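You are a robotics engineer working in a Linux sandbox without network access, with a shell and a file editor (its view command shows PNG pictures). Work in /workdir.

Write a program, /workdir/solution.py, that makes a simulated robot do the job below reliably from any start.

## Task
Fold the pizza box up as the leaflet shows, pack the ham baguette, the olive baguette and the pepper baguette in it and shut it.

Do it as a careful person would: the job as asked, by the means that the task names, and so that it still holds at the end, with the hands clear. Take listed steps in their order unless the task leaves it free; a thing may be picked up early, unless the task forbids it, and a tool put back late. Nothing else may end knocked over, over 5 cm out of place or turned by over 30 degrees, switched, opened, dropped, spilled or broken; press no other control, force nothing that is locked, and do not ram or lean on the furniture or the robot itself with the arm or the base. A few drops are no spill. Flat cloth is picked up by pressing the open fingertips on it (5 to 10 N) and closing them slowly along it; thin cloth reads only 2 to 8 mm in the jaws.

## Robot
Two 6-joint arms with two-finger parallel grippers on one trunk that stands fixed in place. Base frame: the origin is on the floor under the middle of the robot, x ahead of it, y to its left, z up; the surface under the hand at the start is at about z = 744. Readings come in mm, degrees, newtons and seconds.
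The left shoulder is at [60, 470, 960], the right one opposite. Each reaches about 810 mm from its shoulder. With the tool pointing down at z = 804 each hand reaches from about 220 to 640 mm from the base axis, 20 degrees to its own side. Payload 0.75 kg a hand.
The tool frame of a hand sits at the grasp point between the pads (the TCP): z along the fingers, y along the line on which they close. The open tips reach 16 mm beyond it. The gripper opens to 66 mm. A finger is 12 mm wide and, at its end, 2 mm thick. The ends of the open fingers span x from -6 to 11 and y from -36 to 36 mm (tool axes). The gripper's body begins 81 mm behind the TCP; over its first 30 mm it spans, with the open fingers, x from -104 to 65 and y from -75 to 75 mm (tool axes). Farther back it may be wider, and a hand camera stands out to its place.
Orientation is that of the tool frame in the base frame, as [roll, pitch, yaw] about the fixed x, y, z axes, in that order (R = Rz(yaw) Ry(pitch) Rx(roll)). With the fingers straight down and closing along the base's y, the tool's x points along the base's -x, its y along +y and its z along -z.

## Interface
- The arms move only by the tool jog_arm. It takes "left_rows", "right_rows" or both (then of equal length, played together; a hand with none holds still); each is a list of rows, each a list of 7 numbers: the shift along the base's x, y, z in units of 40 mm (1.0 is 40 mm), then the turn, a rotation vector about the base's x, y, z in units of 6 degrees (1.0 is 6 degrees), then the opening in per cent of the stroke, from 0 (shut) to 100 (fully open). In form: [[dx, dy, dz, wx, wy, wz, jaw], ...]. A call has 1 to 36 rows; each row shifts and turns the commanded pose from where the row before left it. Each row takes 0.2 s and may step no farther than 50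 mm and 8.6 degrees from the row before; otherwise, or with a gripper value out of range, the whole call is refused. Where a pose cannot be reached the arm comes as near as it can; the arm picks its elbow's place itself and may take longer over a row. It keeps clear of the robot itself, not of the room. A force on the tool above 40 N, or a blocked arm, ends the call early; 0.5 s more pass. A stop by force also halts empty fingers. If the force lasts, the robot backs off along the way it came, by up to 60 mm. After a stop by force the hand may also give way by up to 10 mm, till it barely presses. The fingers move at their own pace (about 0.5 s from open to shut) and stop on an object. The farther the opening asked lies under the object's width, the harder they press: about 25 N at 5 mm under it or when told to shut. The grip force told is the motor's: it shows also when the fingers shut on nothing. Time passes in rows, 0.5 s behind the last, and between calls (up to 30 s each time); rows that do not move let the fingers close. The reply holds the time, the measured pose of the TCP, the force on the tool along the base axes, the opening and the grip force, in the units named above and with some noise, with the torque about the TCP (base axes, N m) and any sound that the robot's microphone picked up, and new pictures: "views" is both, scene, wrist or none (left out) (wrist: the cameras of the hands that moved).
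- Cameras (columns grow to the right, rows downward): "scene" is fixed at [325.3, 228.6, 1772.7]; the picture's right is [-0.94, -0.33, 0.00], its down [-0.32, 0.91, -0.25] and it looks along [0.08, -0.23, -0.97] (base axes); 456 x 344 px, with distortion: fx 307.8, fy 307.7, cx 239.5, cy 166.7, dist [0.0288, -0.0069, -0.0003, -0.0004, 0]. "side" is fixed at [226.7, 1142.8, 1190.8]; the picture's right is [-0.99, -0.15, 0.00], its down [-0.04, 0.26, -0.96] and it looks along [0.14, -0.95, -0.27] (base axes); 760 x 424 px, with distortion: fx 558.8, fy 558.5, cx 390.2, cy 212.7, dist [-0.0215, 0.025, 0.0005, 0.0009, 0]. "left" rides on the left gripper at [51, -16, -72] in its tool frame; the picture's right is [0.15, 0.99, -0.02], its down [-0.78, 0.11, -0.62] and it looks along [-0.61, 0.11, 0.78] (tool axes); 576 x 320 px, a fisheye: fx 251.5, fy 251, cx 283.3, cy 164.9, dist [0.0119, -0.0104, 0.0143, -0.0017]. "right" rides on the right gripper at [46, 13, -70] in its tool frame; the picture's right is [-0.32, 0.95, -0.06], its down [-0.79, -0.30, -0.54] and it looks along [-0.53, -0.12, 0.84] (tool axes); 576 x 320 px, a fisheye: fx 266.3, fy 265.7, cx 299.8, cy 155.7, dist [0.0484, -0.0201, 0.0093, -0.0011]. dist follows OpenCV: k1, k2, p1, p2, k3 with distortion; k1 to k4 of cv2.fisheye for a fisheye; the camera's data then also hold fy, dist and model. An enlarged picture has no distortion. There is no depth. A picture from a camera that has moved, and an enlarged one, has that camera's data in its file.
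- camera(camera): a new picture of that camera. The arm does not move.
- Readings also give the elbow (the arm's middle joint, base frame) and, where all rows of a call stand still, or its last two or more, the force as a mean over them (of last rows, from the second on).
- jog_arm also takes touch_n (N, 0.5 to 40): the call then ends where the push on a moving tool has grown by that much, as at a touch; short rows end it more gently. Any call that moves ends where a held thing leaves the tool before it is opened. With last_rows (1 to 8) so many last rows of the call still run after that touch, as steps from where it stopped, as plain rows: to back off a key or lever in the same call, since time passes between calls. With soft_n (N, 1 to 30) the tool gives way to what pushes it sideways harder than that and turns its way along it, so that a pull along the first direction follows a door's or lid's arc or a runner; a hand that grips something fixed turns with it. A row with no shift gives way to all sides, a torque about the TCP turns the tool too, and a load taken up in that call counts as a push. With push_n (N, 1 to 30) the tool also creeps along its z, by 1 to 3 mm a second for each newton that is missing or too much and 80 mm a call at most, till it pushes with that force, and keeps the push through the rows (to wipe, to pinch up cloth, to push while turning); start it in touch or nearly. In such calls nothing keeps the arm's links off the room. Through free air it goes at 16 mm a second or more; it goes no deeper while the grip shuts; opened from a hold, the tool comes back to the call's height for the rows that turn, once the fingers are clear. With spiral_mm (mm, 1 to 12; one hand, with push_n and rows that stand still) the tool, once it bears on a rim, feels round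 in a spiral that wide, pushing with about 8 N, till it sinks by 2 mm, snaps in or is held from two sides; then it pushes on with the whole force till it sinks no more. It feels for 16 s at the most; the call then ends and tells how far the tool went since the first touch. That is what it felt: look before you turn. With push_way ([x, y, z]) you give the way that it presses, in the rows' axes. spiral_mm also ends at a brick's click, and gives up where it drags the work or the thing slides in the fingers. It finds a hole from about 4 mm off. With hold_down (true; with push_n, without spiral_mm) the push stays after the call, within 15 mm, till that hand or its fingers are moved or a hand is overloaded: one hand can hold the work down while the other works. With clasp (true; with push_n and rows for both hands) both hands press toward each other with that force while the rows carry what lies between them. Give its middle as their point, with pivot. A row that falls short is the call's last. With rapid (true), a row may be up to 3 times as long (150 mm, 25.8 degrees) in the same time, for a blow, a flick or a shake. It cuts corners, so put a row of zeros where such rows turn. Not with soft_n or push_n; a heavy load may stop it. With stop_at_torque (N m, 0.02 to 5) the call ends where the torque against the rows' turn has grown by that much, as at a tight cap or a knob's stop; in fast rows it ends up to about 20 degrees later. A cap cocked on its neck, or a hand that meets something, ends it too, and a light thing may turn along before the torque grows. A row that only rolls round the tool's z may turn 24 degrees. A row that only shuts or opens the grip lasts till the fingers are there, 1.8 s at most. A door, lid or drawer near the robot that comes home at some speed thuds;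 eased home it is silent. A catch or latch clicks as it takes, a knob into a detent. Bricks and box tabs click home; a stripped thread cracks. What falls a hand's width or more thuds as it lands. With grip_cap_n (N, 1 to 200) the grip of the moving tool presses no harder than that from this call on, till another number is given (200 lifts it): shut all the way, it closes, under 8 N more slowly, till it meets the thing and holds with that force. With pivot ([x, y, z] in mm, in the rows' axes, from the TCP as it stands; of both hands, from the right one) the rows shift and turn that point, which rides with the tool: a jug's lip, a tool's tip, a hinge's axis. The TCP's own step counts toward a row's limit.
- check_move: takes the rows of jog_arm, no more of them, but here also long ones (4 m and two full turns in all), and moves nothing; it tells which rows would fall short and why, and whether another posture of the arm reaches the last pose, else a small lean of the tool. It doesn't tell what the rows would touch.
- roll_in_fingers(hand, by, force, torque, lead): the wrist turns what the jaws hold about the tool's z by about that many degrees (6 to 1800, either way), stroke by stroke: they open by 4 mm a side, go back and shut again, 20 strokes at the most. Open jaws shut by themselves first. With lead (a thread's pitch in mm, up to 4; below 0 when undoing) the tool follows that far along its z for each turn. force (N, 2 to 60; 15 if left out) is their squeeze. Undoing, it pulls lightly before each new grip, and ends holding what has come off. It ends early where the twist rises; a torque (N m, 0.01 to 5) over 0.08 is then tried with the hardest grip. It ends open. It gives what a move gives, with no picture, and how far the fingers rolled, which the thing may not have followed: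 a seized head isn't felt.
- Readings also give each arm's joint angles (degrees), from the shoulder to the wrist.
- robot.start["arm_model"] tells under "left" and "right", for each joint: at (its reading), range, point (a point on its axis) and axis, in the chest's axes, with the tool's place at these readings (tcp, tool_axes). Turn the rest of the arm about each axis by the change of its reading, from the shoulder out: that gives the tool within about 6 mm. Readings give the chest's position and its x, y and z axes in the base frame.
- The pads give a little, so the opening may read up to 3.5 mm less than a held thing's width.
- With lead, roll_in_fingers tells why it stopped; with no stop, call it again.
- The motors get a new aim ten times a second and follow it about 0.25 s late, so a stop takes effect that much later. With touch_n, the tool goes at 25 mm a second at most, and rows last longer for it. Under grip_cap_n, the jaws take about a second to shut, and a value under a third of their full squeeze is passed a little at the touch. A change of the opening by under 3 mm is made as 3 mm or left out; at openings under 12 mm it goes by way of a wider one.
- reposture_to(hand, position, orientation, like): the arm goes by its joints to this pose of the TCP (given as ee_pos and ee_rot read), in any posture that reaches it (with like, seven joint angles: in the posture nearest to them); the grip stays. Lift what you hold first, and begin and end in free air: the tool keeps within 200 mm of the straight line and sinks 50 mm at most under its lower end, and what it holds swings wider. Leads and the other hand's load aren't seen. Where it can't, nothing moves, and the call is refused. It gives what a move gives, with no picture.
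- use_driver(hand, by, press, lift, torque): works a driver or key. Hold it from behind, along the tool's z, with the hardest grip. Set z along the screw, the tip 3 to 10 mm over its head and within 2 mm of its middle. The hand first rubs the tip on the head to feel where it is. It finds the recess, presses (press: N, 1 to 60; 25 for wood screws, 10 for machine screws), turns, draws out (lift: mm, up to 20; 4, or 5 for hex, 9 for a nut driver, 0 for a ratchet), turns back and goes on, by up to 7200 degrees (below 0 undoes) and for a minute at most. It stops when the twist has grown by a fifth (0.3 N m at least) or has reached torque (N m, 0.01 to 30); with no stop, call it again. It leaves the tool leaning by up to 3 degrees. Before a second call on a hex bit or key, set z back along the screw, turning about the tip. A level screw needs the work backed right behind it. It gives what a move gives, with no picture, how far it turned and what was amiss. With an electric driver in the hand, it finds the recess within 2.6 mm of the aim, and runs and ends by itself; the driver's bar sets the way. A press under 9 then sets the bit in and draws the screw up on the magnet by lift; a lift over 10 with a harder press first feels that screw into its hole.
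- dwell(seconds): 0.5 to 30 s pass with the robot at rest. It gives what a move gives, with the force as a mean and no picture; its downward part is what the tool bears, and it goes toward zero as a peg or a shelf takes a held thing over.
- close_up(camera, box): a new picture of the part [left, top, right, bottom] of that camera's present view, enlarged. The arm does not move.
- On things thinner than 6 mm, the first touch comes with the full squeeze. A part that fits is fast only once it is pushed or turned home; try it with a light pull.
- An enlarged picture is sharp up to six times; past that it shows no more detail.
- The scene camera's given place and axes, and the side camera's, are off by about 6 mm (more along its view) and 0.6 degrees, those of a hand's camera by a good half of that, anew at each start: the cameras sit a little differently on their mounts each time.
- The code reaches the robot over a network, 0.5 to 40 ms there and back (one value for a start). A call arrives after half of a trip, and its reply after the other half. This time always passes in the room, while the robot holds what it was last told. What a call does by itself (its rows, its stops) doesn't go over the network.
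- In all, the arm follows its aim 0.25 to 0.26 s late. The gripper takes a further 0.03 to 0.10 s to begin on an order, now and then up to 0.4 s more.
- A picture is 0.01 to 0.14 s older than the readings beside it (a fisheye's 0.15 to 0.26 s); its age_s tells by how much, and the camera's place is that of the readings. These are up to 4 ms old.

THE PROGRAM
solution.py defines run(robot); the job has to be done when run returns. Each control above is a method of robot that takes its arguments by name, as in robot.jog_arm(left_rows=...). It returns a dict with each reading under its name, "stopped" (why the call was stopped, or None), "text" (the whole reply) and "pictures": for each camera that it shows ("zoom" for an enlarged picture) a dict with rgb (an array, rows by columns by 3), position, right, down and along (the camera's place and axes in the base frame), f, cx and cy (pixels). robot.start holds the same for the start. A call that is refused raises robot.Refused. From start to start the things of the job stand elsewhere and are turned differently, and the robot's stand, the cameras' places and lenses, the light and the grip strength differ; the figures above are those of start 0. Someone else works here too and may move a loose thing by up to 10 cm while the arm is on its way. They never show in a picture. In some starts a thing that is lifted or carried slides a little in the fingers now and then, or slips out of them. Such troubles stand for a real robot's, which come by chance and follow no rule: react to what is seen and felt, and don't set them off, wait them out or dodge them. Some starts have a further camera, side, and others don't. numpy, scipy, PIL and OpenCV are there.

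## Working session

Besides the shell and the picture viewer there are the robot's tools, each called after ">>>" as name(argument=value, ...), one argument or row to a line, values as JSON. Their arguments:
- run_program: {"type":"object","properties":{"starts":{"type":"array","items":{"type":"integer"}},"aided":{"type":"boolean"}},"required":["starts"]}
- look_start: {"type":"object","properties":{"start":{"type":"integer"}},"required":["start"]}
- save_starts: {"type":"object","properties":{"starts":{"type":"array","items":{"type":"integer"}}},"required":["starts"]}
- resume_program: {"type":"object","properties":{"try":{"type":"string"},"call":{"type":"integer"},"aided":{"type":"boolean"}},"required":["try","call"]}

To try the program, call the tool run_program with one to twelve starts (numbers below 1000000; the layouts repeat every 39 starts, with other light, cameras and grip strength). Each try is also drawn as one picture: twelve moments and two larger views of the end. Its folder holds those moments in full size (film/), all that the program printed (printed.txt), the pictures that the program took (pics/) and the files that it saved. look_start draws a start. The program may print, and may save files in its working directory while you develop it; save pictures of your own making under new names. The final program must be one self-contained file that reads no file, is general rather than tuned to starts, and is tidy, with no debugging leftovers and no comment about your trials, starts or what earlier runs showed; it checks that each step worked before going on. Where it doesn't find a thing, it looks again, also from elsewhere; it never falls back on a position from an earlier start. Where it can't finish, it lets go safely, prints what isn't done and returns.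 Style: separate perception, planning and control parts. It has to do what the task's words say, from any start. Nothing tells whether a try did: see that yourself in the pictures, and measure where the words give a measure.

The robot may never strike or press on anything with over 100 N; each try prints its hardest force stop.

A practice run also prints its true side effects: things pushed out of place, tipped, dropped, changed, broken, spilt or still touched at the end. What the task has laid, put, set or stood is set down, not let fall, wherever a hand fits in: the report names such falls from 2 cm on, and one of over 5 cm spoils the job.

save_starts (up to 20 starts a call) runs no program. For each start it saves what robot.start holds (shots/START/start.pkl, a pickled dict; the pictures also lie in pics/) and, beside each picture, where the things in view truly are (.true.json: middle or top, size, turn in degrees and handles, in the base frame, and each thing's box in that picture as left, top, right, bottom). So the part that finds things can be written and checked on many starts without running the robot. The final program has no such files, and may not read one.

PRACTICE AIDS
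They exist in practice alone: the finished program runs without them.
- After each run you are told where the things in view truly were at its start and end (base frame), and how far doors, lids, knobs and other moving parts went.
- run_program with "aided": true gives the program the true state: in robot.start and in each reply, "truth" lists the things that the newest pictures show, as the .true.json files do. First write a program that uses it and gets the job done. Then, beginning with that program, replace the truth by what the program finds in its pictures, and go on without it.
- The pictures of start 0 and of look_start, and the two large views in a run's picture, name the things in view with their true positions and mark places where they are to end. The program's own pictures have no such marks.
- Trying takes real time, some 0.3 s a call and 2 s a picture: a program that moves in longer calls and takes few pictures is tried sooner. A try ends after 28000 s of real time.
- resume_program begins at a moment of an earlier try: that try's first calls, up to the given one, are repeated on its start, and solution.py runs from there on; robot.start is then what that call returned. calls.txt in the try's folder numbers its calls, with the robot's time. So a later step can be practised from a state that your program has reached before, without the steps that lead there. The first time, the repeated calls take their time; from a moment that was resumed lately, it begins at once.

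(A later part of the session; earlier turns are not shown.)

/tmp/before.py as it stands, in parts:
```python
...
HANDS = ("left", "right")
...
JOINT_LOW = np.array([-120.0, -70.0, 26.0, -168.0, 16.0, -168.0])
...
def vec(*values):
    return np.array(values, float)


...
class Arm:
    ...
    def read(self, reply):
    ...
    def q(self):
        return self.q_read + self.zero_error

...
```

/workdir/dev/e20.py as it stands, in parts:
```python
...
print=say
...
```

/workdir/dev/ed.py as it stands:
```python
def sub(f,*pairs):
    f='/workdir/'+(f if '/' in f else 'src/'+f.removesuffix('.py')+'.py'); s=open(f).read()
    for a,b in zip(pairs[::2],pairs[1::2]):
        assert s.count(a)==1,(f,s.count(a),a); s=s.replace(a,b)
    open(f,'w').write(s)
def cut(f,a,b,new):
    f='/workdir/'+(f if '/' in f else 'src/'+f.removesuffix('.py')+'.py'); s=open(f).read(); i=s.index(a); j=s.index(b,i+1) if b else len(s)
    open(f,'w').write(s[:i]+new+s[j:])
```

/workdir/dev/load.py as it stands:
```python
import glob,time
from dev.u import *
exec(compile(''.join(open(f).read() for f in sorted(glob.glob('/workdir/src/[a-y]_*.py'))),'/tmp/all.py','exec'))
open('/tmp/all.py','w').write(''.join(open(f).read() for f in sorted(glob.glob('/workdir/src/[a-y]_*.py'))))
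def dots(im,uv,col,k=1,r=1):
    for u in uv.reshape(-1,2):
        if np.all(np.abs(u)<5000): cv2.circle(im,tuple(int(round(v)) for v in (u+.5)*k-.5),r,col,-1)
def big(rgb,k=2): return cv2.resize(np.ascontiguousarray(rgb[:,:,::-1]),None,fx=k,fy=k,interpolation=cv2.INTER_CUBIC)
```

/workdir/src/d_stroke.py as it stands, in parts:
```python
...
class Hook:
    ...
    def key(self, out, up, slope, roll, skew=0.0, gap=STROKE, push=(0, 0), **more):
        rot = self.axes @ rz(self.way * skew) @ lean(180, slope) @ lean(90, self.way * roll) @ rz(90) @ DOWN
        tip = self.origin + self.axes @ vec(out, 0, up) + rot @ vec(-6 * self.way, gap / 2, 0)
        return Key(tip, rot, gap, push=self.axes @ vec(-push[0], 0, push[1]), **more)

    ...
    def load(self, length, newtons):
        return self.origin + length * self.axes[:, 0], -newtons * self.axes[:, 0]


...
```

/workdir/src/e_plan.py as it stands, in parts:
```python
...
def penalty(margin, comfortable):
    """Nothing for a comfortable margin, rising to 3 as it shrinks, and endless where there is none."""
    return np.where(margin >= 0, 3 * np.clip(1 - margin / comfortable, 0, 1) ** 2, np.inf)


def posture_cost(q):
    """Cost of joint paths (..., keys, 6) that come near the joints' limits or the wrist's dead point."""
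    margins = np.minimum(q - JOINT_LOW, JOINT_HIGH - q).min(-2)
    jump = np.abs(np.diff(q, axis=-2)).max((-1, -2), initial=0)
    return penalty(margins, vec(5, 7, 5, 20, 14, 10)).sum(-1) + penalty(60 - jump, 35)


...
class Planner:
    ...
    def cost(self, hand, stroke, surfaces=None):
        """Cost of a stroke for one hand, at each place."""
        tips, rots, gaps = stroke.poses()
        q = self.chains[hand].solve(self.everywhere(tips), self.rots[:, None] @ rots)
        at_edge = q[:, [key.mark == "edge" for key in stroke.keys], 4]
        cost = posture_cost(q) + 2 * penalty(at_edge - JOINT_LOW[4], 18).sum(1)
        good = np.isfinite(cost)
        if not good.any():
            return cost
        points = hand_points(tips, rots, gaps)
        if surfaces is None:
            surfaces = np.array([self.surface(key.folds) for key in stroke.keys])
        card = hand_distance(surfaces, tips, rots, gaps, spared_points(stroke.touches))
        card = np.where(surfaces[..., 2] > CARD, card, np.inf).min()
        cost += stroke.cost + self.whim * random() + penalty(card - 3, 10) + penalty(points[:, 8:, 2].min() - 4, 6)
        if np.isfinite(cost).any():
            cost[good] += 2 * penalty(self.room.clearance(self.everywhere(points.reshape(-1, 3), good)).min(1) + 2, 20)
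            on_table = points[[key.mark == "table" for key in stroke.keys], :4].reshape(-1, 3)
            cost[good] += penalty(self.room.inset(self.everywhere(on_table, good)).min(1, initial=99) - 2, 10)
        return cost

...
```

```bash
cd /workdir && cat > /tmp/a.py <<'E'
exec(open('/workdir/dev/rec.py').read())
R=[]
for d in sorted(glob.glob('/workdir/runs/06[1-4]*')):
    try: L=pickle.load(open(d+'/log.pkl','rb'))
    except Exception: continue
    for i,r in enumerate(L):
        if not r or r['name']!='jog_arm' or not L[i-1]: continue
        for h in HANDS:
            s=r['st'][h]; p=L[i-1]['st'][h]
            if r['stopped'] and 'force' in r['stopped'] and h in r['stopped']: print(d[-12:],i+1,h,r['stopped'][:18],'q',s['q'],'prev push',p['push'],'F',L[i-1][h+'_contact_force'],'tip',s['pose'][0])
            if np.linalg.norm(s['push'][:2])>16 and s['push'][2]>-10: R.append((s['q'][2],np.linalg.norm(r[h+'_contact_force'])))
R=np.array(R)
for a in range(20,160,15):
    m=(R[:,0]>=a)&(R[:,0]<a+15)
    if m.any(): print(a,m.sum(),np.percentile(R[m,1],[50,90,100]).round())
E
./py /tmp/a.py 2>&1 | cut -c1-220
```

```text
/061_start21 272 left stopped in row 31  q [ -54.1    51.35   67.25  -14.47   52.54 -121.3 ] prev push [ -0.  -0. -22.] F [-7.1, 7.7, 22.4] tip [360.01 -17.78 748.44]
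/062_start17 295 right stopped in row 6 ( q [  8.4   14.1  143.06  55.81  19.5  -16.9 ] prev push [ 2.79 10.64 -3.  ] F [-5.0, -11.1, -0.1] tip [ 337.48 -368.77  756.67]
/062_start17 323 right stopped in row 6 ( q [  7.69  13.99 143.3   57.32  19.42 -18.76] prev push [ 2.79 10.64 -3.  ] F [-9.7, -11.2, 0.0] tip [ 338.66 -371.39  757.18]
/062_start17 351 right stopped in row 6 ( q [  7.29  14.32 142.59  55.65  20.12 -17.04] prev push [ 2.8  10.64 -3.  ] F [-8.8, -11.6, 3.5] tip [ 340.73 -372.27  757.07]
/062_start30 107 left stopped in row 25  q [-55.3   60.04  46.68 -14.98  51.54  71.84] prev push [16.02 -8.2  -2.  ] F [-23.2, 26.8, 9.5] tip [399.13 -96.48 776.61]
/062_start30 371 left stopped in row 4 ( q [-63.77  58.31  51.2   -0.7   70.52 -68.67] prev push [-0.87 11.97 -8.  ] F [1.7, -20.7, -0.4] tip [309.43 -41.95 750.59]
/062_start31 110 left stopped in row 14  q [-63.65  51.72  62.78 -11.48  43.5   63.99] prev push [16.03 -8.18 -2.  ] F [-22.2, 28.0, 8.9] tip [ 312.07 -105.61  776.9 ]
/062_start60 302 right stopped in row 6 ( q [  5.57  16.95 136.8   48.06  24.46 -17.13] prev push [ 1.52 10.89 -3.  ] F [-4.5, -14.7, -1.8] tip [ 362.79 -373.69  757.8 ]
/062_start60 326 right stopped in row 6 ( q [  4.76  16.59 137.61  48.99  24.49 -18.97] prev push [ 1.52 10.89 -3.  ] F [-4.3, -10.3, -2.1] tip [ 359.64 -377.31  757.97]
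064_start108 106 left stopped in row 15  q [-61.33  50.79  64.07 -13.39  43.46  67.36] prev push [16.01 -8.23 -2.  ] F [-18.4, 19.2, 6.7] tip [329.18 -93.93 780.08]
064_start108 140 left stopped in row 25  q [ -53.37   63.28   40.48  -17.68   56.21 -101.14] prev push [15.25 -9.56 -2.  ] F [-16.7, 17.9, 2.6] tip [411.47 -93.89 775.4 ]
064_start108 179 left stopped in row 1 ( q [ -62.92   60.61   46.23    3.29   48.08 -148.34] prev push [  2.   -0.1 -14. ] F [-12.0, 19.2, 20.5] tip [ 372.95 -121.86  772.69]
064_start119 105 left stopped in row 4 ( q [-62.97  50.26  72.46 -12.64  33.75  63.97] prev push [15.19 -9.66 -2.  ] F [-4.5, -4.5, 1.5] tip [313.39 -84.68 748.13]
Traceback (most recent call last):
  File "/tmp/a.py", line 10, in <module>
    if r['stopped'] and 'force' in r['stopped'] and h in r['stopped']: print(d[-12:],i+1,h,r['stopped'][:18],'q',s['q'],'prev push',p['push'],'F',L[i-1][h+'_contact_force'],'tip',s['pose'][0])
                                                                                                                                                  ~~~~~~^^^^^^^^^^^^^^^^^^^^
KeyError: 'right_contact_force'
```

```bash
cd /workdir && sed -i "s/            if r\['stopped'\] and 'force'.*//" /tmp/a.py && sed -i "s/R.append((s\['q'\]\[2\],/R.append((s['q'][2],/" /tmp/a.py && ./py /tmp/a.py; grep -n "plan near\|plan far" runs/064_start108/out.txt | head -24 | cut -c1-120
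```

```text
35 23 [31. 37. 39.]
50 53 [28. 33. 40.]
65 93 [25. 32. 38.]
80 57 [23. 30. 34.]
95 5 [23. 25. 26.]
110 1 [14. 14. 14.]
20: plan near P=1 0.2s None
21: plan far P=1 0.2s 1.9 [ 441. -189.] -27 right sc0.0 [114.  -1.] hold [-50.  33.] [ 0.4 -0.5]
29: plan near P=1 0.2s None
32: plan near P=696 7.4s 4.0 [ 404. -167.] -28 left sc0.0 [-114.   39.] hold [0. 0.] [-0.2  0.6]
35: plan near P=1 1.6s 2.7 [ 404. -168.] -27 left sc0.0 [-114.   39.] hold [0. 0.] [-0.2  0.4]
51: plan near P=1 1.0s 5.4 [ 417. -178.] -32 left sc0.0 [-114.   76.] hold [50. 66.] [0. 0.]
54: plan near P=433 5.1s 5.1 [ 417. -154.] -32 left sc0.0 [-114.   39.] hold [0. 0.] [-0.2  0.4]
66: plan near P=1 0.9s 5.6 [ 422. -183.] -30 left sc0.0 [-118.   69.] hold [50. 66.] [0. 0.]
69: plan near P=581 5.0s 4.4 [ 422. -159.] -3 left sc0.0 [-118.   32.] hold [25.  0.] [0.1 0.5]
72: plan near P=1 1.0s 2.6 [ 423. -158.] -3 left sc0.0 [-118.   32.] hold [25.  0.] [0.  0.5]
86: plan near front ear P=1 0.3s 5.0 [ 441. -157.] -6 right sc0.1 [-93. 125.] hold [ 50. 135.] [ 0.3 -0.6]
87: plan far front ear P=1 0.0s None
90: plan near front ear P=497 2.9s 3.3 [ 322. -156.] -15 left sc0.0 [-93. 125.] hold [  0. -66.] [-0.   0.7]
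91: plan far front ear P=497 2.3s 2.8 [ 334. -156.] 3 left sc0.4 [104. 123.] hold [  0. -66.] [-0.   0.7]
94: plan near front ear P=1 0.4s 5.7 [ 348. -160.] 4 right sc0.0 [-93. 125.] hold [ 25. 135.] [-0.2 -0.4]
95: plan far front ear P=1 0.6s 1.8 [ 348. -160.] 4 left sc0.4 [104. 123.] hold [ 25. -66.] [0.3 0.6]
108: plan near front ear P=1 0.0s None
109: plan far front ear P=1 0.3s 5.4 [ 334. -200.] 8 right sc0.1 [ 82. 123.] hold [  0. 135.] [ 0.2 -0.4]
112: plan near front ear P=569 3.0s 3.4 [ 346. -151.] -19 left sc0.0 [-92. 125.] hold [ 25. -66.] [0.1 0.7]
113: plan far front ear P=569 4.0s 3.1 [ 334. -151.] -1 left sc0.4 [ 82. 123.] hold [ 25. -66.] [0.1 0.7]
116: plan near front ear P=1 1.0s 2.6 [ 344. -146.] -1 left sc0.0 [-91. 125.] hold [  0. -66.] [-0.   0.5]
117: plan far front ear P=1 0.6s 1.1 [ 344. -146.] -1 left sc0.4 [ 82. 123.] hold [  0. -33.] [-0.1  0.7]
123: plan near front ear P=1 0.8s 2.6 [ 346. -146.] -1 left sc0.0 [-91. 125.] hold [ 25. -33.] [0.3 0.6]
163: plan near back ear P=1 0.4s 1.3 [ 355. -114.] 8 right sc0.4 [ -96. -125.] hold [91.5 30. ] [-0.  -0.5]
```

```bash
cd /workdir && cat > /tmp/e.py <<'E'
exec(open('/workdir/dev/ed.py').read())
sub('e_plan','''        at_edge = q[:, [key.mark == "edge" for key in stroke.keys], 4]
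        cost = posture_cost(q) + 2 * penalty(at_edge - JOINT_LOW[4], 18).sum(1)
''','''        bends_at_edge = (q[:, [key.mark == "edge" for key in stroke.keys]] - JOINT_LOW)[..., [2, 4]]
        cost = posture_cost(q) + 2 * penalty(bends_at_edge, vec(42, 18)).sum((1, 2))
''')
E
python3 /tmp/e.py; ./mk dev/e20.py; ./dryall $(seq 0 11) | cut -c1-200
```

```text
0: near:3.4 far:2.4 near:3.8 ear:1.8 for_packing:3.3 |  683 s; cpu 42
1: near:4.8 ear:2.0 ear:2.4 for_packing:2.7 |  663 s; cpu 38
2: near:6.0 near:6.0 front:2.4 front:2.5 for_packing:3.3 in_turn:3.5 |  692 s; cpu 54
3: near:5.4 ear:1.9 wing:2.7 for_packing:3.1 |  682 s; cpu 39
4: near:None near:None near:16.3 near:7.9 near:7.3 ear:7.3 ear:4.3 ear:7.3 ear:6.6 ear:3.6 ear:2.9 wing:3.8 for_packing:4.4 for_packing:2.1 |  723 s; cpu 83
5: near:6.3 far:2.9 near:6.2 near:6.2 ear:3.2 front:2.0 front:2.6 for_packing:3.7 |  711 s; cpu 57
6: near:4.4 front:2.3 ear:2.5 back:3.6 wing:2.7 in_turn:3.4 |  706 s; cpu 46
7: near:1.9 far:3.8 far:4.0 ear:2.5 back:1.3 wing:2.7 for_packing:2.8 |  690 s; cpu 51
8: near:None far:2.7 near:8.9 near:7.7 ear:2.7 ear:3.1 front:2.1 front:2.6 ear:2.3 for_packing:3.4 in_turn:3.9 |  721 s; cpu 61
9: near:3.1 far:5.5 far:5.6 ear:2.0 back:1.5 wing:2.8 for_packing:3.2 |  723 s; cpu 42
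10: near:6.6 near:6.6 ear:1.9 ear:2.4 front:2.0 ear:2.9 for_packing:3.5 in_turn:3.7 |  693 s; cpu 48
11: near:4.8 ear:1.4 back:2.2 wing:2.3 |  692 s; cpu 31
```

>>> run_program(
  starts=[187,161,169,159,163,165,166,167,170,172,174,175],
  aided=true,
)

```text
start 187: the program ran to its end; ended at 1018 s after 582 calls; force stops 0; side effects: none; picture: runs/065_start187/film.png
truly, at the start (base frame, mm): pizza box middle [327.0, -212.0, 749.0], turned 171.0 degrees; ham baguette middle [447.0, 264.0, 761.0], turned 122.0 degrees; pizza box inside top [326.0, -214.0, 750.0], turned 171.0 degrees; olive baguette middle [387.0, 106.0, 761.0], turned 154.0 degrees; pepper baguette middle [405.0, 164.0, 761.0], turned 146.0 degrees; pizza box front wall middle [346.0, -93.0, 749.0], turned to -0.0 degrees (shut 90.0, open 0.0); pizza box wall top middle [350.0, -66.0, 749.0], turned to -0.0 degrees (shut 90.0, open 0.0); pizza box inner wall middle [355.0, -39.0, 749.0], turned to 0.0 degrees (shut 90.0, open 0.0); pizza box right front ear middle [232.0, -73.0, 749.0], turned to -0.0 degrees (shut 90.0, open 0.0); pizza box left front ear middle [460.0, -110.0, 749.0], turned to -0.0 degrees (shut 90.0, open 0.0); pizza box right side middle [212.0, -194.0, 749.0], turned to 0.0 degrees (shut 90.0, open 0.0); pizza box left side middle [441.0, -231.0, 749.0], turned to 0.0 degrees (shut 90.0, open 0.0); baking tray middle [404.0, 184.0, 753.0], turned -19.0 degrees; pizza box back wall middle [307.0, -331.0, 749.0], turned to -0.0 degrees (shut 90.0, open 0.0); pizza box right back ear middle [193.0, -312.0, 749.0], turned to 0.0 degrees (shut 90.0, open 0.0); pizza box left back ear middle [421.0, -349.0, 749.0], turned to 0.0 degrees (shut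 90.0, open 0.0)
truly, at the end (base frame, mm): pizza box middle [292.0, -78.0, 749.0], turned 179.0 degrees; ham baguette middle [289.0, -24.0, 760.0], turned -180.0 degrees; pizza box inside top [292.0, -79.0, 750.0], turned 179.0 degrees; olive baguette middle [289.0, -78.0, 760.0], turned 178.0 degrees; pepper baguette middle [286.0, -140.0, 760.0], turned 178.0 degrees; leaflet middle [606.0, -373.0, 880.0], turned -90.0 degrees; pizza box left back ear middle [356.0, -172.0, 773.0], turned to 89.4 degrees (shut 90.0, open 0.0); baking tray middle [405.0, 184.0, 753.0], turned -19.0 degrees; pizza box back wall middle [291.0, -175.0, 773.0], turned to 87.8 degrees (shut 90.0, open 0.0); pizza box right back ear middle [226.0, -170.0, 773.0], turned to 89.4 degrees (shut 90.0, open 0.0); pizza box left lid wing middle [377.0, -82.0, 776.0], turned to 95.7 degrees (shut 90.0, open 0.0); pizza box lid middle [292.0, -84.0, 795.0], turned to 93.2 degrees (shut 90.0, open 0.0); pizza box left side middle [384.0, -79.0, 773.0], turned to 89.4 degrees (shut 90.0, open 0.0)
truly, parts that move: pizza box front wall turns from 90 (shut) to 0 (open) degrees: -0 at the start, -0 to 91.3 on the way, 89.5 at the end; pizza box wall top turns from 90 (shut) to 0 (open) degrees: -0 at the start, -0 to 98.3 on the way, 80.7 at the end; pizza box inner wall turns from 90 (shut) to 0 (open) degrees: 0 at the start, 0 to 109.2 on the way, 98.3 at the end; pizza box right front ear turns from 90 (shut) to 0 (open) degrees: -0 at the start, -27.9 to 138.9 on the way, 89.6 at the end; pizza box left front ear turns from 90 (shut) to 0 (open) degrees: -0 at the start, -29 to 139.2 on the way, 89.6 at the end; pizza box right side turns from 90 (shut) to 0 (open) degrees: 0 at the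 start, 0 to 146.1 on the way, 89.4 at the end; pizza box left side turns from 90 (shut) to 0 (open) degrees: 0 at the start, 0 to 147.1 on the way, 89.4 at the end; pizza box back wall turns from 90 (shut) to 0 (open) degrees: -0 at the start, -0.3 to 90.5 on the way, 87.8 at the end

start 161: the program ran to its end; ended at 1051 s after 588 calls; force stops 0; side effects: none; picture: runs/065_start161/film.png
truly, at the start (base frame, mm): pizza box middle [447.0, -172.0, 747.0], turned -170.0 degrees; ham baguette middle [390.0, 225.0, 760.0], turned -121.0 degrees; pizza box inside top [447.0, -174.0, 748.0], turned -170.0 degrees; olive baguette middle [353.0, 300.0, 760.0], turned -146.0 degrees; pepper baguette middle [445.0, 162.0, 760.0], turned 53.0 degrees; pizza box right side middle [333.0, -192.0, 747.0], turned to 0.0 degrees (shut 90.0, open 0.0); pizza box right front ear middle [312.0, -71.0, 747.0], turned to -0.0 degrees (shut 90.0, open 0.0); pizza box front wall middle [426.0, -53.0, 747.0], turned to -0.0 degrees (shut 90.0, open 0.0); pizza box wall top middle [421.0, -26.0, 747.0], turned to -0.0 degrees (shut 90.0, open 0.0); pizza box inner wall middle [417.0, 0.0, 747.0], turned to 0.0 degrees (shut 90.0, open 0.0); pizza box right back ear middle [354.0, -310.0, 747.0], turned to 0.0 degrees (shut 90.0, open 0.0); baking tray middle [399.0, 220.0, 751.0], turned -148.0 degrees; pizza box back wall middle [468.0, -291.0, 747.0], turned to -0.0 degrees (shut 90.0, open 0.0); pizza box left side middle [561.0, -152.0, 747.0], turned to 0.0 degrees (shut 90.0, open 0.0); pizza box left front ear middle [540.0, -31.0, 747.0], turned to -0.0 degrees (shut 90.0, open 0.0); pizza box left back ear middle [581.0, -270.0, 747.0],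 turned to 0.0 degrees (shut 90.0, open 0.0)
truly, at the end (base frame, mm): pizza box middle [367.0, -66.0, 747.0], turned 173.0 degrees; ham baguette middle [376.0, -12.0, 759.0], turned 172.0 degrees; pizza box inside top [367.0, -68.0, 748.0], turned 173.0 degrees; olive baguette middle [369.0, -64.0, 759.0], turned 171.0 degrees; pepper baguette middle [357.0, -130.0, 759.0], turned -8.0 degrees; baking tray middle [400.0, 220.0, 751.0], turned -148.0 degrees; pizza box left back ear middle [420.0, -167.0, 771.0], turned to 89.4 degrees (shut 90.0, open 0.0); pizza box back wall middle [355.0, -163.0, 771.0], turned to 88.1 degrees (shut 90.0, open 0.0); pizza box right back ear middle [291.0, -151.0, 771.0], turned to 89.5 degrees (shut 90.0, open 0.0); pizza box lid middle [367.0, -73.0, 792.0], turned to 93.3 degrees (shut 90.0, open 0.0); pizza box left lid wing middle [452.0, -81.0, 774.0], turned to 95.2 degrees (shut 90.0, open 0.0); pizza box left side middle [458.0, -78.0, 771.0], turned to 89.4 degrees (shut 90.0, open 0.0); pizza box wall top middle [380.0, 26.0, 795.0], turned to 81.1 degrees (shut 90.0, open 0.0); pizza box right lid wing middle [281.0, -59.0, 774.0], turned to 92.3 degrees (shut 90.0, open 0.0); leaflet middle [733.0, -146.0, 878.0], turned -86.0 degrees
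truly, parts that move: pizza box right side turns from 90 (shut) to 0 (open) degrees: 0 at the start, 0 to 150.5 on the way, 89.6 at the end; pizza box right front ear turns from 90 (shut) to 0 (open) degrees: -0 at the start, -43.5 to 138.4 on the way, 89.6 at the end; pizza box front wall turns from 90 (shut) to 0 (open) degrees: -0 at the start, -0 to 90.6 on the way, 89.5 at the end; pizza box wall top turns from 90 (shut) to 0 (open) degrees: -0 at the start, -0.1 to 97.9 on the way, 81.1 at the end; pizza box inner wall turns from 90 (shut) to 0 (open) degrees: 0 at the start, 0 to 109.3 on the way, 98 at the end; pizza box right back ear turns from 90 (shut) to 0 (open) degrees: 0 at the start, -43.5 to 152.6 on the way, 89.5 at the end; pizza box back wall turns from 90 (shut) to 0 (open) degrees: -0 at the start, -0.9 to 90.5 on the way, 88.1 at the end; pizza box left side turns from 90 (shut) to 0 (open) degrees: 0 at the start, 0 to 159.1 on the way, 89.4 at the end

start 169: the program ran to its end; ended at 1015 s after 585 calls; force stops 0; side effects: none; picture: runs/065_start169/film.png
truly, at the start (base frame, mm): pizza box middle [309.0, -226.0, 738.0], turned 163.0 degrees; ham baguette middle [443.0, 90.0, 750.0], turned -146.0 degrees; pizza box inside top [309.0, -228.0, 740.0], turned 163.0 degrees; olive baguette middle [356.0, 125.0, 750.0], turned -99.0 degrees; pepper baguette middle [518.0, 42.0, 750.0], turned -139.0 degrees; baking tray middle [450.0, 93.0, 742.0], turned -117.0 degrees; pizza box left back ear middle [386.0, -374.0, 738.0], turned to 0.0 degrees (shut 90.0, open 0.0); pizza box left side middle [420.0, -259.0, 738.0], turned to 0.0 degrees (shut 90.0, open 0.0); pizza box inner wall middle [360.0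, -58.0, 738.0], turned to 0.0 degrees (shut 90.0, open 0.0); pizza box back wall middle [275.0, -342.0, 738.0], turned to -0.0 degrees (shut 90.0, open 0.0); leaflet middle [660.0, -289.0, 869.0], turned -90.0 degrees; pizza box left lid wing middle [342.0, -486.0, 738.0], turned to 0.0 degrees (shut 90.0, open 0.0); pizza box wall top middle [352.0, -84.0, 738.0], turned to -0.0 degrees (shut 90.0, open 0.0); pizza box left front ear middle [455.0, -142.0, 738.0], turned to -0.0 degrees (shut 90.0, open 0.0); pizza box front wall middle [344.0, -110.0, 738.0], turned to -0.0 degrees (shut 90.0, open 0.0); pizza box lid middle [242.0, -453.0, 738.0], turned to 0.0 degrees (shut 90.0, open 0.0)
truly, at the end (base frame, mm): pizza box middle [325.0, -112.0, 738.0], turned 175.0 degrees; ham baguette middle [330.0, -56.0, 749.0], turned 175.0 degrees; pizza box inside top [325.0, -114.0, 740.0], turned 175.0 degrees; olive baguette middle [325.0, -111.0, 749.0], turned 172.0 degrees; pepper baguette middle [322.0, -175.0, 749.0], turned 174.0 degrees; pizza box left back ear middle [381.0, -211.0, 762.0], turned to 89.6 degrees (shut 90.0, open 0.0); leaflet middle [660.0, -289.0, 869.0], turned -90.0 degrees; pizza box back wall middle [316.0, -208.0, 762.0], turned to 89.9 degrees (shut 90.0, open 0.0); pizza box left lid wing middle [410.0, -122.0, 765.0], turned to 95.1 degrees (shut 90.0, open 0.0); pizza box lid middle [325.0, -117.0, 784.0], turned to 91.7 degrees (shut 90.0, open 0.0); pizza box left side middle [416.0, -121.0, 762.0], turned to 89.5 degrees (shut 90.0, open 0.0); baking tray middle [452.0, 95.0, 742.0], turned -117.0 degrees; pizza box right lid wing middle [239.0, -106.0, 765.0], turned to 91.0 degrees (shut 90.0, open 0.0); pizza box right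 side middle [234.0, -103.0, 762.0], turned to 89.3 degrees (shut 90.0, open 0.0)
truly, parts that move: pizza box left back ear turns from 90 (shut) to 0 (open) degrees: 0 at the start, -56.6 to 144.3 on the way, 89.6 at the end; pizza box left side turns from 90 (shut) to 0 (open) degrees: 0 at the start, 0 to 154.4 on the way, 89.5 at the end; pizza box inner wall turns from 90 (shut) to 0 (open) degrees: 0 at the start, 0 to 109.3 on the way, 98.9 at the end; pizza box back wall turns from 90 (shut) to 0 (open) degrees: -0 at the start, -0.5 to 90.5 on the way, 89.9 at the end; pizza box left lid wing turns from 90 (shut) to 0 (open) degrees: 0 at the start, 0 to 162.4 on the way, 95.1 at the end; pizza box wall top turns from 90 (shut) to 0 (open) degrees: -0 at the start, -0 to 97.8 on the way, 80.2 at the end; pizza box left front ear turns from 90 (shut) to 0 (open) degrees: -0 at the start, -56.7 to 130.4 on the way, 89.6 at the end; pizza box front wall turns from 90 (shut) to 0 (open) degrees: -0 at the start, -0 to 91 on the way, 89.5 at the end

start 159: the program ran to its end; ended at 983 s after 562 calls; force stops 0; side effects: none; picture: runs/065_start159/film.png
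truly, at the start (base frame, mm): pizza box middle [358.0, -150.0, 744.0], turned 175.0 degrees; ham baguette middle [455.0, 314.0, 756.0], turned -34.0 degrees; pizza box inside top [358.0, -152.0, 746.0], turned 175.0 degrees; olive baguette middle [436.0, 244.0, 756.0], turned 160.0 degrees; pepper baguette middle [410.0, 180.0, 756.0], turned 158.0 degrees; pizza box front wall middle [368.0, -30.0, 744.0], turned to -0.0 degrees (shut 90.0, open 0.0); pizza box wall top middle [371.0, -2.0, 744.0], turned to -0.0 degrees (shut 90.0, open 0.0); pizza box inner wall middle [373.0, 24.0, 744.0], turned to 0.0 degrees (shut 90.0, open 0.0); baking tray middle [444.0, 249.0, 748.0], turned 162.0 degrees; pizza box right front ear middle [253.0, -18.0, 744.0], turned to -0.0 degrees (shut 90.0, open 0.0); pizza box left front ear middle [484.0, -38.0, 744.0], turned to -0.0 degrees (shut 90.0, open 0.0); pizza box right side middle [243.0, -140.0, 744.0], turned to 0.0 degrees (shut 90.0, open 0.0); pizza box left side middle [473.0, -160.0, 744.0], turned to 0.0 degrees (shut 90.0, open 0.0); pizza box back wall middle [348.0, -270.0, 744.0], turned to -0.0 degrees (shut 90.0, open 0.0); pizza box right back ear middle [233.0, -260.0, 744.0], turned to 0.0 degrees (shut 90.0, open 0.0); pizza box left back ear middle [463.0, -280.0, 744.0], turned to 0.0 degrees (shut 90.0, open 0.0)
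truly, at the end (base frame, mm): pizza box middle [342.0, -25.0, 744.0], turned -170.0 degrees; ham baguette middle [336.0, 28.0, 756.0], turned 10.0 degrees; pizza box inside top [342.0, -26.0, 746.0], turned -170.0 degrees; olive baguette middle [343.0, -25.0, 756.0], turned -169.0 degrees; pepper baguette middle [358.0, -92.0, 756.0], turned -171.0 degrees; baking tray middle [444.0, 246.0, 748.0], turned 162.0 degrees; pizza box back wall middle [360.0, -121.0, 769.0], turned to 87.5 degrees (shut 90.0, open 0.0); pizza box left back ear middle [422.0, -105.0, 768.0], turned to 89.4 degrees (shut 90.0, open 0.0); pizza box right back ear middle [295.0, -128.0, 769.0], turned to 89.7 degrees (shut 90.0, open 0.0); pizza box left front ear middle [387.0, 78.0, 768.0], turned to 89.6 degrees (shut 90.0, open 0.0); pizza box wall top middle [325.0, 67.0, 793.0], turned to 80.5 degrees (shut 90.0, open 0.0); pizza box front wall middle [325.0, 70.0, 769.0], turned to 89.5 degrees (shut 90.0, open 0.0); pizza box inner wall middle [326.0, 63.0, 770.0], turned to 98.5 degrees (shut 90.0, open 0.0); pizza box lid flap middle [327.0, 59.0, 769.0], turned to 85.9 degrees (shut 90.0, open 0.0); pizza box lid middle [343.0, -32.0, 790.0], turned to 93.8 degrees (shut 90.0, open 0.0)
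truly, parts that move: pizza box front wall turns from 90 (shut) to 0 (open) degrees: -0 at the start, -0 to 90.6 on the way, 89.5 at the end; pizza box wall top turns from 90 (shut) to 0 (open) degrees: -0 at the start, -0 to 97.5 on the way, 80.5 at the end; pizza box inner wall turns from 90 (shut) to 0 (open) degrees: 0 at the start, 0 to 109.2 on the way, 98.5 at the end; pizza box right front ear turns from 90 (shut) to 0 (open) degrees: -0 at the start, -39.1 to 134.6 on the way, 89.6 at the end; pizza box left front ear turns from 90 (shut) to 0 (open) degrees: -0 at the start, -73.8 to 139.5 on the way, 89.6 at the end; pizza box right side turns from 90 (shut) to 0 (open) degrees: 0 at the start, 0 to 149.3 on the way, 89.4 at the end; pizza box left side turns from 90 (shut) to 0 (open) degrees: 0 at the start, 0 to 159.4 on the way, 89.9 at the end; pizza box back wall turns from 90 (shut) to 0 (open) degrees: -0 at the start, -0.4 to 90.5 on the way, 87.5 at the end

start 163: the program ran to its end; ended at 964 s after 551 calls; force stops 0; side effects: none; picture: runs/065_start163/film.png
truly, at the start (base frame, mm): pizza box middle [405.0, -79.0, 739.0], turned -159.0 degrees; ham baguette middle [367.0, 295.0, 751.0], turned -17.0 degrees; pizza box inside top [406.0, -81.0, 740.0], turned -159.0 degrees; olive baguette middle [362.0, 402.0, 751.0], turned -167.0 degrees; pepper baguette middle [387.0, 209.0, 751.0], turned 8.0 degrees; baking tray middle [371.0, 303.0, 743.0], turned -173.0 degrees; pizza box right front ear middle [254.0, -6.0, 739.0], turned to -0.0 degrees (shut 90.0, open 0.0); pizza box front wall middle [362.0, 34.0, 739.0], turned to -0.0 degrees (shut 90.0, open 0.0); pizza box wall top middle [353.0,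 59.0, 739.0], turned to -0.0 degrees (shut 90.0, open 0.0); pizza box inner wall middle [343.0, 84.0, 739.0], turned to 0.0 degrees (shut 90.0, open 0.0); pizza box right side middle [297.0, -120.0, 739.0], turned to 0.0 degrees (shut 90.0, open 0.0); pizza box left front ear middle [470.0, 76.0, 739.0], turned to -0.0 degrees (shut 90.0, open 0.0); pizza box left side middle [513.0, -38.0, 739.0], turned to 0.0 degrees (shut 90.0, open 0.0); pizza box right back ear middle [340.0, -233.0, 739.0], turned to 0.0 degrees (shut 90.0, open 0.0); pizza box back wall middle [448.0, -192.0, 739.0], turned to -0.0 degrees (shut 90.0, open 0.0); pizza box left back ear middle [556.0, -151.0, 739.0], turned to 0.0 degrees (shut 90.0, open 0.0)
truly, at the end (base frame, mm): pizza box middle [326.0, -58.0, 739.0], turned 169.0 degrees; ham baguette middle [338.0, -1.0, 750.0], turned 169.0 degrees; pizza box inside top [326.0, -59.0, 740.0], turned 169.0 degrees; olive baguette middle [329.0, -56.0, 750.0], turned 170.0 degrees; pepper baguette middle [316.0, -122.0, 750.0], turned -11.0 degrees; baking tray middle [374.0, 300.0, 743.0], turned -173.0 degrees; pizza box left back ear middle [372.0, -162.0, 763.0], turned to 89.6 degrees (shut 90.0, open 0.0); pizza box back wall middle [308.0, -153.0, 763.0], turned to 89.9 degrees (shut 90.0, open 0.0); pizza box right back ear middle [245.0, -137.0, 763.0], turned to 89.6 degrees (shut 90.0, open 0.0); pizza box left lid wing middle [412.0, -76.0, 768.0], turned to 87.7 degrees (shut 90.0, open 0.0); pizza box left side middle [416.0, -75.0, 763.0], turned to 89.1 degrees (shut 90.0, open 0.0); pizza box lid middle [325.0, -63.0, 787.0], turned to 90.2 degrees (shut 90.0, open 0.0); pizza box wall top middle [344.0, 34.0, 787.0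], turned to 81.0 degrees (shut 90.0, open 0.0)
truly, parts that move: pizza box right front ear turns from 90 (shut) to 0 (open) degrees: -0 at the start, -47.7 to 132.7 on the way, 89.6 at the end; pizza box front wall turns from 90 (shut) to 0 (open) degrees: -0 at the start, -0 to 90.6 on the way, 89.5 at the end; pizza box wall top turns from 90 (shut) to 0 (open) degrees: -0 at the start, -0 to 98.6 on the way, 81 at the end; pizza box inner wall turns from 90 (shut) to 0 (open) degrees: 0 at the start, 0 to 109.1 on the way, 98.1 at the end; pizza box right side turns from 90 (shut) to 0 (open) degrees: 0 at the start, 0 to 151.7 on the way, 89.1 at the end; pizza box left front ear turns from 90 (shut) to 0 (open) degrees: -0 at the start, -43.7 to 138.9 on the way, 89.6 at the end; pizza box left side turns from 90 (shut) to 0 (open) degrees: 0 at the start, 0 to 150.8 on the way, 89.1 at the end; pizza box right back ear turns from 90 (shut) to 0 (open) degrees: 0 at the start, -47.7 to 138.8 on the way, 89.6 at the end

start 165: the program ran to its end; ended at 1013 s after 587 calls; force stops 1, the hardest at 40 N; side effects: none; picture: runs/065_start165/film.png
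truly, at the start (base frame, mm): pizza box middle [479.0, -118.0, 738.0], turned -168.0 degrees; ham baguette middle [563.0, 248.0, 751.0], turned -93.0 degrees; pizza box inside top [479.0, -120.0, 740.0], turned -168.0 degrees; olive baguette middle [406.0, 277.0, 751.0], turned 68.0 degrees; pepper baguette middle [483.0, 271.0, 751.0], turned 66.0 degrees; pizza box right front ear middle [340.0, -23.0, 738.0], turned to -0.0 degrees (shut 90.0, open 0.0); pizza box right side middle [365.0, -143.0, 738.0], turned to 0.0 degrees (shut 90.0, open 0.0); baking tray middle [472.0, 272.0, 742.0], turned 70.0 degrees; pizza box front wall middle [453.0, 0.0, 738.0], turned to -0.0 degrees (shut 90.0, open 0.0); pizza box wall top middle [448.0, 27.0, 738.0], turned to -0.0 degrees (shut 90.0, open 0.0); pizza box inner wall middle [442.0, 53.0, 738.0], turned to 0.0 degrees (shut 90.0, open 0.0); pizza box right back ear middle [391.0, -260.0, 738.0], turned to 0.0 degrees (shut 90.0, open 0.0); pizza box left front ear middle [566.0, 26.0, 738.0], turned to -0.0 degrees (shut 90.0, open 0.0); pizza box back wall middle [504.0, -236.0, 738.0], turned to -0.0 degrees (shut 90.0, open 0.0); pizza box left side middle [592.0, -94.0, 738.0], turned to 0.0 degrees (shut 90.0, open 0.0)
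truly, at the end (base frame, mm): pizza box middle [371.0, -11.0, 738.0], turned -170.0 degrees; ham baguette middle [364.0, 42.0, 750.0], turned -170.0 degrees; pizza box inside top [371.0, -13.0, 740.0], turned -170.0 degrees; olive baguette middle [367.0, -12.0, 750.0], turned 7.0 degrees; pepper baguette middle [383.0, -77.0, 750.0], turned 9.0 degrees; baking tray middle [470.0, 273.0, 742.0], turned 70.0 degrees; pizza box back wall middle [387.0, -106.0, 762.0], turned to 89.8 degrees (shut 90.0, open 0.0); pizza box wall top middle [354.0, 81.0, 787.0], turned to 80.8 degrees (shut 90.0, open 0.0); pizza box right back ear middle [323.0, -112.0, 763.0], turned to 93.0 degrees (shut 90.0, open 0.0); pizza box left front ear middle [416.0, 92.0, 763.0], turned to 89.6 degrees (shut 90.0, open 0.0); pizza box left back ear middle [451.0, -92.0, 763.0], turned to 89.6 degrees (shut 90.0, open 0.0); pizza box front wall middle [354.0, 85.0, 762.0], turned to 89.5 degrees (shut 90.0, open 0.0); pizza box inner wall middle [355.0, 78.0, 764.0], turned to 98.2 degrees (shut 90.0, open 0.0); pizza box lid flap middle [356.0, 74.0, 762.0], turned to 88.5 degrees (shut 90.0, open 0.0); pizza box right front ear middle [293.0, 70.0, 763.0], turned to 89.6 degrees (shut 90.0, open 0.0)
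truly, parts that move: pizza box right front ear turns from 90 (shut) to 0 (open) degrees: -0 at the start, -27.9 to 134.7 on the way, 89.6 at the end; pizza box right side turns from 90 (shut) to 0 (open) degrees: 0 at the start, 0 to 146.5 on the way, 89.4 at the end; pizza box front wall turns from 90 (shut) to 0 (open) degrees: -0 at the start, -0 to 90.6 on the way, 89.5 at the end; pizza box wall top turns from 90 (shut) to 0 (open) degrees: -0 at the start, -0 to 97.8 on the way, 80.8 at the end; pizza box inner wall turns from 90 (shut) to 0 (open) degrees: 0 at the start, 0 to 109.2 on the way, 98.2 at the end; pizza box right back ear turns from 90 (shut) to 0 (open) degrees: 0 at the start, -27.9 to 162.8 on the way, 93 at the end; pizza box left front ear turns from 90 (shut) to 0 (open) degrees: -0 at the start, -69.3 to 137 on the way, 89.6 at the end; pizza box back wall turns from 90 (shut) to 0 (open) degrees: -0 at the start, -0.5 to 90.5 on the way, 89.8 at the end

start 166: the program ran to its end; ended at 995 s after 569 calls; force stops 1, the hardest at 40 N; side effects: none; picture: runs/065_start166/film.png
truly, at the start (base frame, mm): pizza box middle [315.0, -209.0, 745.0], turned 171.0 degrees; ham baguette middle [318.0, 188.0, 758.0], turned 86.0 degrees; pizza box inside top [315.0, -210.0, 746.0], turned 171.0 degrees; olive baguette middle [404.0, 149.0, 758.0], turned 69.0 degrees; pepper baguette middle [473.0, 121.0, 758.0], turned -90.0 degrees; pizza box front wall middle [335.0, -90.0, 745.0], turned to -0.0 degrees (shut 90.0, open 0.0); pizza box wall top middle [339.0, -63.0, 745.0], turned to -0.0 degrees (shut 90.0, open 0.0); pizza box right side middle [201.0, -190.0, 745.0], turned to 0.0 degrees (shut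 90.0, open 0.0); pizza box inner wall middle [344.0, -36.0, 745.0], turned to 0.0 degrees (shut 90.0, open 0.0); pizza box left side middle [430.0, -227.0, 745.0], turned to 0.0 degrees (shut 90.0, open 0.0); pizza box right front ear middle [221.0, -69.0, 745.0], turned to -0.0 degrees (shut 90.0, open 0.0); pizza box left front ear middle [449.0, -107.0, 745.0], turned to -0.0 degrees (shut 90.0, open 0.0); baking tray middle [390.0, 152.0, 749.0], turned 70.0 degrees; pizza box back wall middle [296.0, -328.0, 745.0], turned to -0.0 degrees (shut 90.0, open 0.0); pizza box right back ear middle [182.0, -309.0, 745.0], turned to 0.0 degrees (shut 90.0, open 0.0); pizza box left back ear middle [410.0, -346.0, 745.0], turned to 0.0 degrees (shut 90.0, open 0.0)
truly, at the end (base frame, mm): pizza box middle [292.0, -39.0, 745.0], turned -178.0 degrees; ham baguette middle [288.0, 19.0, 756.0], turned 2.0 degrees; pizza box inside top [293.0, -41.0, 746.0], turned -178.0 degrees; olive baguette middle [288.0, -38.0, 756.0], turned 2.0 degrees; pepper baguette middle [289.0, -100.0, 756.0], turned -177.0 degrees; leaflet middle [628.0, -237.0, 876.0], turned -95.0 degrees; baking tray middle [384.0, 152.0, 749.0], turned 70.0 degrees; pizza box left back ear middle [360.0, -130.0, 769.0], turned to 89.4 degrees (shut 90.0, open 0.0); pizza box back wall middle [296.0, -137.0, 769.0], turned to 87.5 degrees (shut 90.0, open 0.0); pizza box left front ear middle [351.0, 56.0, 769.0], turned to 89.6 degrees (shut 90.0, open 0.0); pizza box wall top middle [289.0, 54.0, 793.0], turned to 81.9 degrees (shut 90.0, open 0.0); pizza box lid middle [293.0, -46.0, 791.0], turned to 93.9 degrees (shut 90.0, open 0.0); pizza box left lid wing middle [378.0, -40.0, 772.0], turned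 to 94.4 degrees (shut 90.0, open 0.0); pizza box left side middle [384.0, -36.0, 769.0], turned to 89.7 degrees (shut 90.0, open 0.0); pizza box front wall middle [289.0, 58.0, 769.0], turned to 89.5 degrees (shut 90.0, open 0.0)
truly, parts that move: pizza box front wall turns from 90 (shut) to 0 (open) degrees: -0 at the start, -0 to 90.6 on the way, 89.5 at the end; pizza box wall top turns from 90 (shut) to 0 (open) degrees: -0 at the start, -0 to 97.7 on the way, 81.9 at the end; pizza box right side turns from 90 (shut) to 0 (open) degrees: 0 at the start, 0 to 146.1 on the way, 89.4 at the end; pizza box inner wall turns from 90 (shut) to 0 (open) degrees: 0 at the start, 0 to 109.3 on the way, 97.2 at the end; pizza box left side turns from 90 (shut) to 0 (open) degrees: 0 at the start, 0 to 159.1 on the way, 89.7 at the end; pizza box right front ear turns from 90 (shut) to 0 (open) degrees: -0 at the start, -27.8 to 136.9 on the way, 89.6 at the end; pizza box left front ear turns from 90 (shut) to 0 (open) degrees: -0 at the start, -72.9 to 136.7 on the way, 89.6 at the end; pizza box back wall turns from 90 (shut) to 0 (open) degrees: -0 at the start, -1.3 to 90.5 on the way, 87.5 at the end

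start 167: the program ran to its end; ended at 946 s after 548 calls; force stops 0; side effects: none; picture: runs/065_start167/film.png
truly, at the start (base frame, mm): pizza box middle [307.0, -14.0, 750.0], turned -166.0 degrees; ham baguette middle [378.0, 262.0, 763.0], turned -106.0 degrees; pizza box inside top [308.0, -16.0, 752.0], turned -166.0 degrees; olive baguette middle [492.0, 230.0, 763.0], turned 67.0 degrees; pepper baguette middle [299.0, 293.0, 763.0], turned 80.0 degrees; pizza box right side middle [195.0, -43.0, 750.0], turned to 0.0 degrees (shut 90.0, open 0.0); pizza box back wall middle [338.0, -131.0, 750.0], turned to -0.0 degrees (shut 90.0, open 0.0); pizza box right back ear middle [226.0, -159.0, 750.0], turned to 0.0 degrees (shut 90.0, open 0.0); pizza box left side middle [420.0, 15.0, 750.0], turned to 0.0 degrees (shut 90.0, open 0.0); baking tray middle [397.0, 267.0, 755.0], turned -107.0 degrees; pizza box front wall middle [277.0, 103.0, 750.0], turned to -0.0 degrees (shut 90.0, open 0.0); pizza box left back ear middle [449.0, -102.0, 750.0], turned to 0.0 degrees (shut 90.0, open 0.0); pizza box right front ear middle [165.0, 76.0, 750.0], turned to -0.0 degrees (shut 90.0, open 0.0); pizza box wall top middle [271.0, 130.0, 750.0], turned to -0.0 degrees (shut 90.0, open 0.0); pizza box inner wall middle [264.0, 156.0, 750.0], turned to 0.0 degrees (shut 90.0, open 0.0); pizza box lid middle [366.0, -243.0, 750.0], turned to 0.0 degrees (shut 90.0, open 0.0)
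truly, at the end (base frame, mm): pizza box middle [327.0, -2.0, 750.0], turned 175.0 degrees; ham baguette middle [332.0, 52.0, 762.0], turned 175.0 degrees; pizza box inside top [327.0, -3.0, 752.0], turned 175.0 degrees; olive baguette middle [327.0, -3.0, 762.0], turned -6.0 degrees; pepper baguette middle [324.0, -63.0, 762.0], turned -5.0 degrees; baking tray middle [389.0, 270.0, 755.0], turned -107.0 degrees; pizza box left back ear middle [384.0, -100.0, 775.0], turned to 89.6 degrees (shut 90.0, open 0.0); pizza box wall top middle [335.0, 91.0, 799.0], turned to 80.6 degrees (shut 90.0, open 0.0); pizza box back wall middle [319.0, -98.0, 774.0], turned to 90.0 degrees (shut 90.0, open 0.0); pizza box front wall middle [335.0, 95.0, 774.0], turned to 89.5 degrees (shut 90.0, open 0.0); pizza box left front ear middle [397.0, 86.0, 775.0], turned to 89.6 degrees (shut 90.0, open 0.0); pizza box inner wall middle [335.0, 88.0, 776.0], turned to 98.5 degrees (shut 90.0, open 0.0); pizza box lid flap middle [334.0, 84.0, 776.0], turned to 89.5 degrees (shut 90.0, open 0.0); leaflet middle [674.0, -85.0, 881.0], turned -73.0 degrees
truly, parts that move: pizza box right side turns from 90 (shut) to 0 (open) degrees: 0 at the start, 0 to 146.9 on the way, 89.2 at the end; pizza box back wall turns from 90 (shut) to 0 (open) degrees: -0 at the start, -0.4 to 90.5 on the way, 90 at the end; pizza box right back ear turns from 90 (shut) to 0 (open) degrees: 0 at the start, -28.6 to 143.6 on the way, 89.6 at the end; pizza box left side turns from 90 (shut) to 0 (open) degrees: 0 at the start, 0 to 146.7 on the way, 89.2 at the end; pizza box front wall turns from 90 (shut) to 0 (open) degrees: -0 at the start, -0 to 90.6 on the way, 89.5 at the end; pizza box left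 back ear turns from 90 (shut) to 0 (open) degrees: 0 at the start, -27.9 to 140.4 on the way, 89.6 at the end; pizza box right front ear turns from 90 (shut) to 0 (open) degrees: -0 at the start, -28.6 to 135.3 on the way, 89.6 at the end; pizza box wall top turns from 90 (shut) to 0 (open) degrees: -0 at the start, -0 to 98 on the way, 80.6 at the end

start 170: the program ran to its end; ended at 1002 s after 567 calls; force stops 1, the hardest at 40 N; side effects: none; picture: runs/065_start170/film.png
truly, at the start (base frame, mm): pizza box middle [325.0, -130.0, 749.0], turned 173.0 degrees; ham baguette middle [492.0, 144.0, 762.0], turned -120.0 degrees; pizza box inside top [325.0, -132.0, 751.0], turned 173.0 degrees; olive baguette middle [394.0, 172.0, 762.0], turned 87.0 degrees; pepper baguette middle [325.0, 167.0, 762.0], turned -83.0 degrees; baking tray middle [397.0, 164.0, 753.0], turned -96.0 degrees; pizza box front wall middle [339.0, -10.0, 749.0], turned to -0.0 degrees (shut 90.0, open 0.0); pizza box left side middle [440.0, -144.0, 749.0], turned to 0.0 degrees (shut 90.0, open 0.0); pizza box right side middle [210.0, -116.0, 749.0], turned to 0.0 degrees (shut 90.0, open 0.0); pizza box wall top middle [343.0, 17.0, 749.0], turned to -0.0 degrees (shut 90.0, open 0.0); pizza box back wall middle [310.0, -250.0, 749.0], turned to -0.0 degrees (shut 90.0, open 0.0); pizza box left front ear middle [454.0, -22.0, 749.0], turned to -0.0 degrees (shut 90.0, open 0.0); pizza box inner wall middle [346.0, 44.0, 749.0], turned to 0.0 degrees (shut 90.0, open 0.0); pizza box right front ear middle [225.0, 6.0, 749.0], turned to -0.0 degrees (shut 90.0, open 0.0); pizza box left back ear middle [425.0, -263.0, 749.0], turned to 0.0 degrees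 (shut 90.0, open 0.0); pizza box right back ear middle [196.0, -235.0, 749.0], turned to 0.0 degrees (shut 90.0, open 0.0)
truly, at the end (base frame, mm): pizza box middle [297.0, -40.0, 749.0], turned -176.0 degrees; ham baguette middle [292.0, 18.0, 761.0], turned -175.0 degrees; pizza box inside top [297.0, -41.0, 751.0], turned -176.0 degrees; olive baguette middle [301.0, -36.0, 761.0], turned 3.0 degrees; pepper baguette middle [309.0, -103.0, 761.0], turned 2.0 degrees; leaflet middle [667.0, -271.0, 880.0], turned -78.0 degrees; baking tray middle [397.0, 164.0, 753.0], turned -96.0 degrees; pizza box left back ear middle [368.0, -128.0, 773.0], turned to 89.6 degrees (shut 90.0, open 0.0); pizza box back wall middle [304.0, -137.0, 773.0], turned to 87.8 degrees (shut 90.0, open 0.0); pizza box right back ear middle [239.0, -136.0, 773.0], turned to 92.4 degrees (shut 90.0, open 0.0); pizza box left front ear middle [353.0, 58.0, 773.0], turned to 89.6 degrees (shut 90.0, open 0.0); pizza box wall top middle [291.0, 54.0, 798.0], turned to 81.3 degrees (shut 90.0, open 0.0); pizza box lid middle [298.0, -46.0, 796.0], turned to 93.1 degrees (shut 90.0, open 0.0); pizza box left lid wing middle [384.0, -38.0, 777.0], turned to 91.9 degrees (shut 90.0, open 0.0); pizza box front wall middle [291.0, 57.0, 773.0], turned to 89.5 degrees (shut 90.0, open 0.0); pizza box left side middle [389.0, -33.0, 773.0], turned to 89.3 degrees (shut 90.0, open 0.0)
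truly, parts that move: pizza box front wall turns from 90 (shut) to 0 (open) degrees: -0 at the start, -0 to 90.5 on the way, 89.5 at the end; pizza box left side turns from 90 (shut) to 0 (open) degrees: 0 at the start, 0 to 159.3 on the way, 89.3 at the end; pizza box right side turns from 90 (shut) to 0 (open) degrees: 0 at the start, 0 to 150.6 on the way, 89.3 at the end; pizza box wall top turns from 90 (shut) to 0 (open) degrees: -0 at the start, -0 to 97.6 on the way, 81.3 at the end; pizza box back wall turns from 90 (shut) to 0 (open) degrees: -0 at the start, -0.8 to 90.5 on the way, 87.8 at the end; pizza box left front ear turns from 90 (shut) to 0 (open) degrees: -0 at the start, -73.5 to 135.8 on the way, 89.6 at the end; pizza box inner wall turns from 90 (shut) to 0 (open) degrees: 0 at the start, 0 to 109.4 on the way, 97.8 at the end; pizza box right front ear turns from 90 (shut) to 0 (open) degrees: -0 at the start, -43.7 to 140.4 on the way, 89.6 at the end

start 172: the program ran to its end; ended at 1013 s after 583 calls; force stops 0; side effects: none; picture: runs/065_start172/film.png
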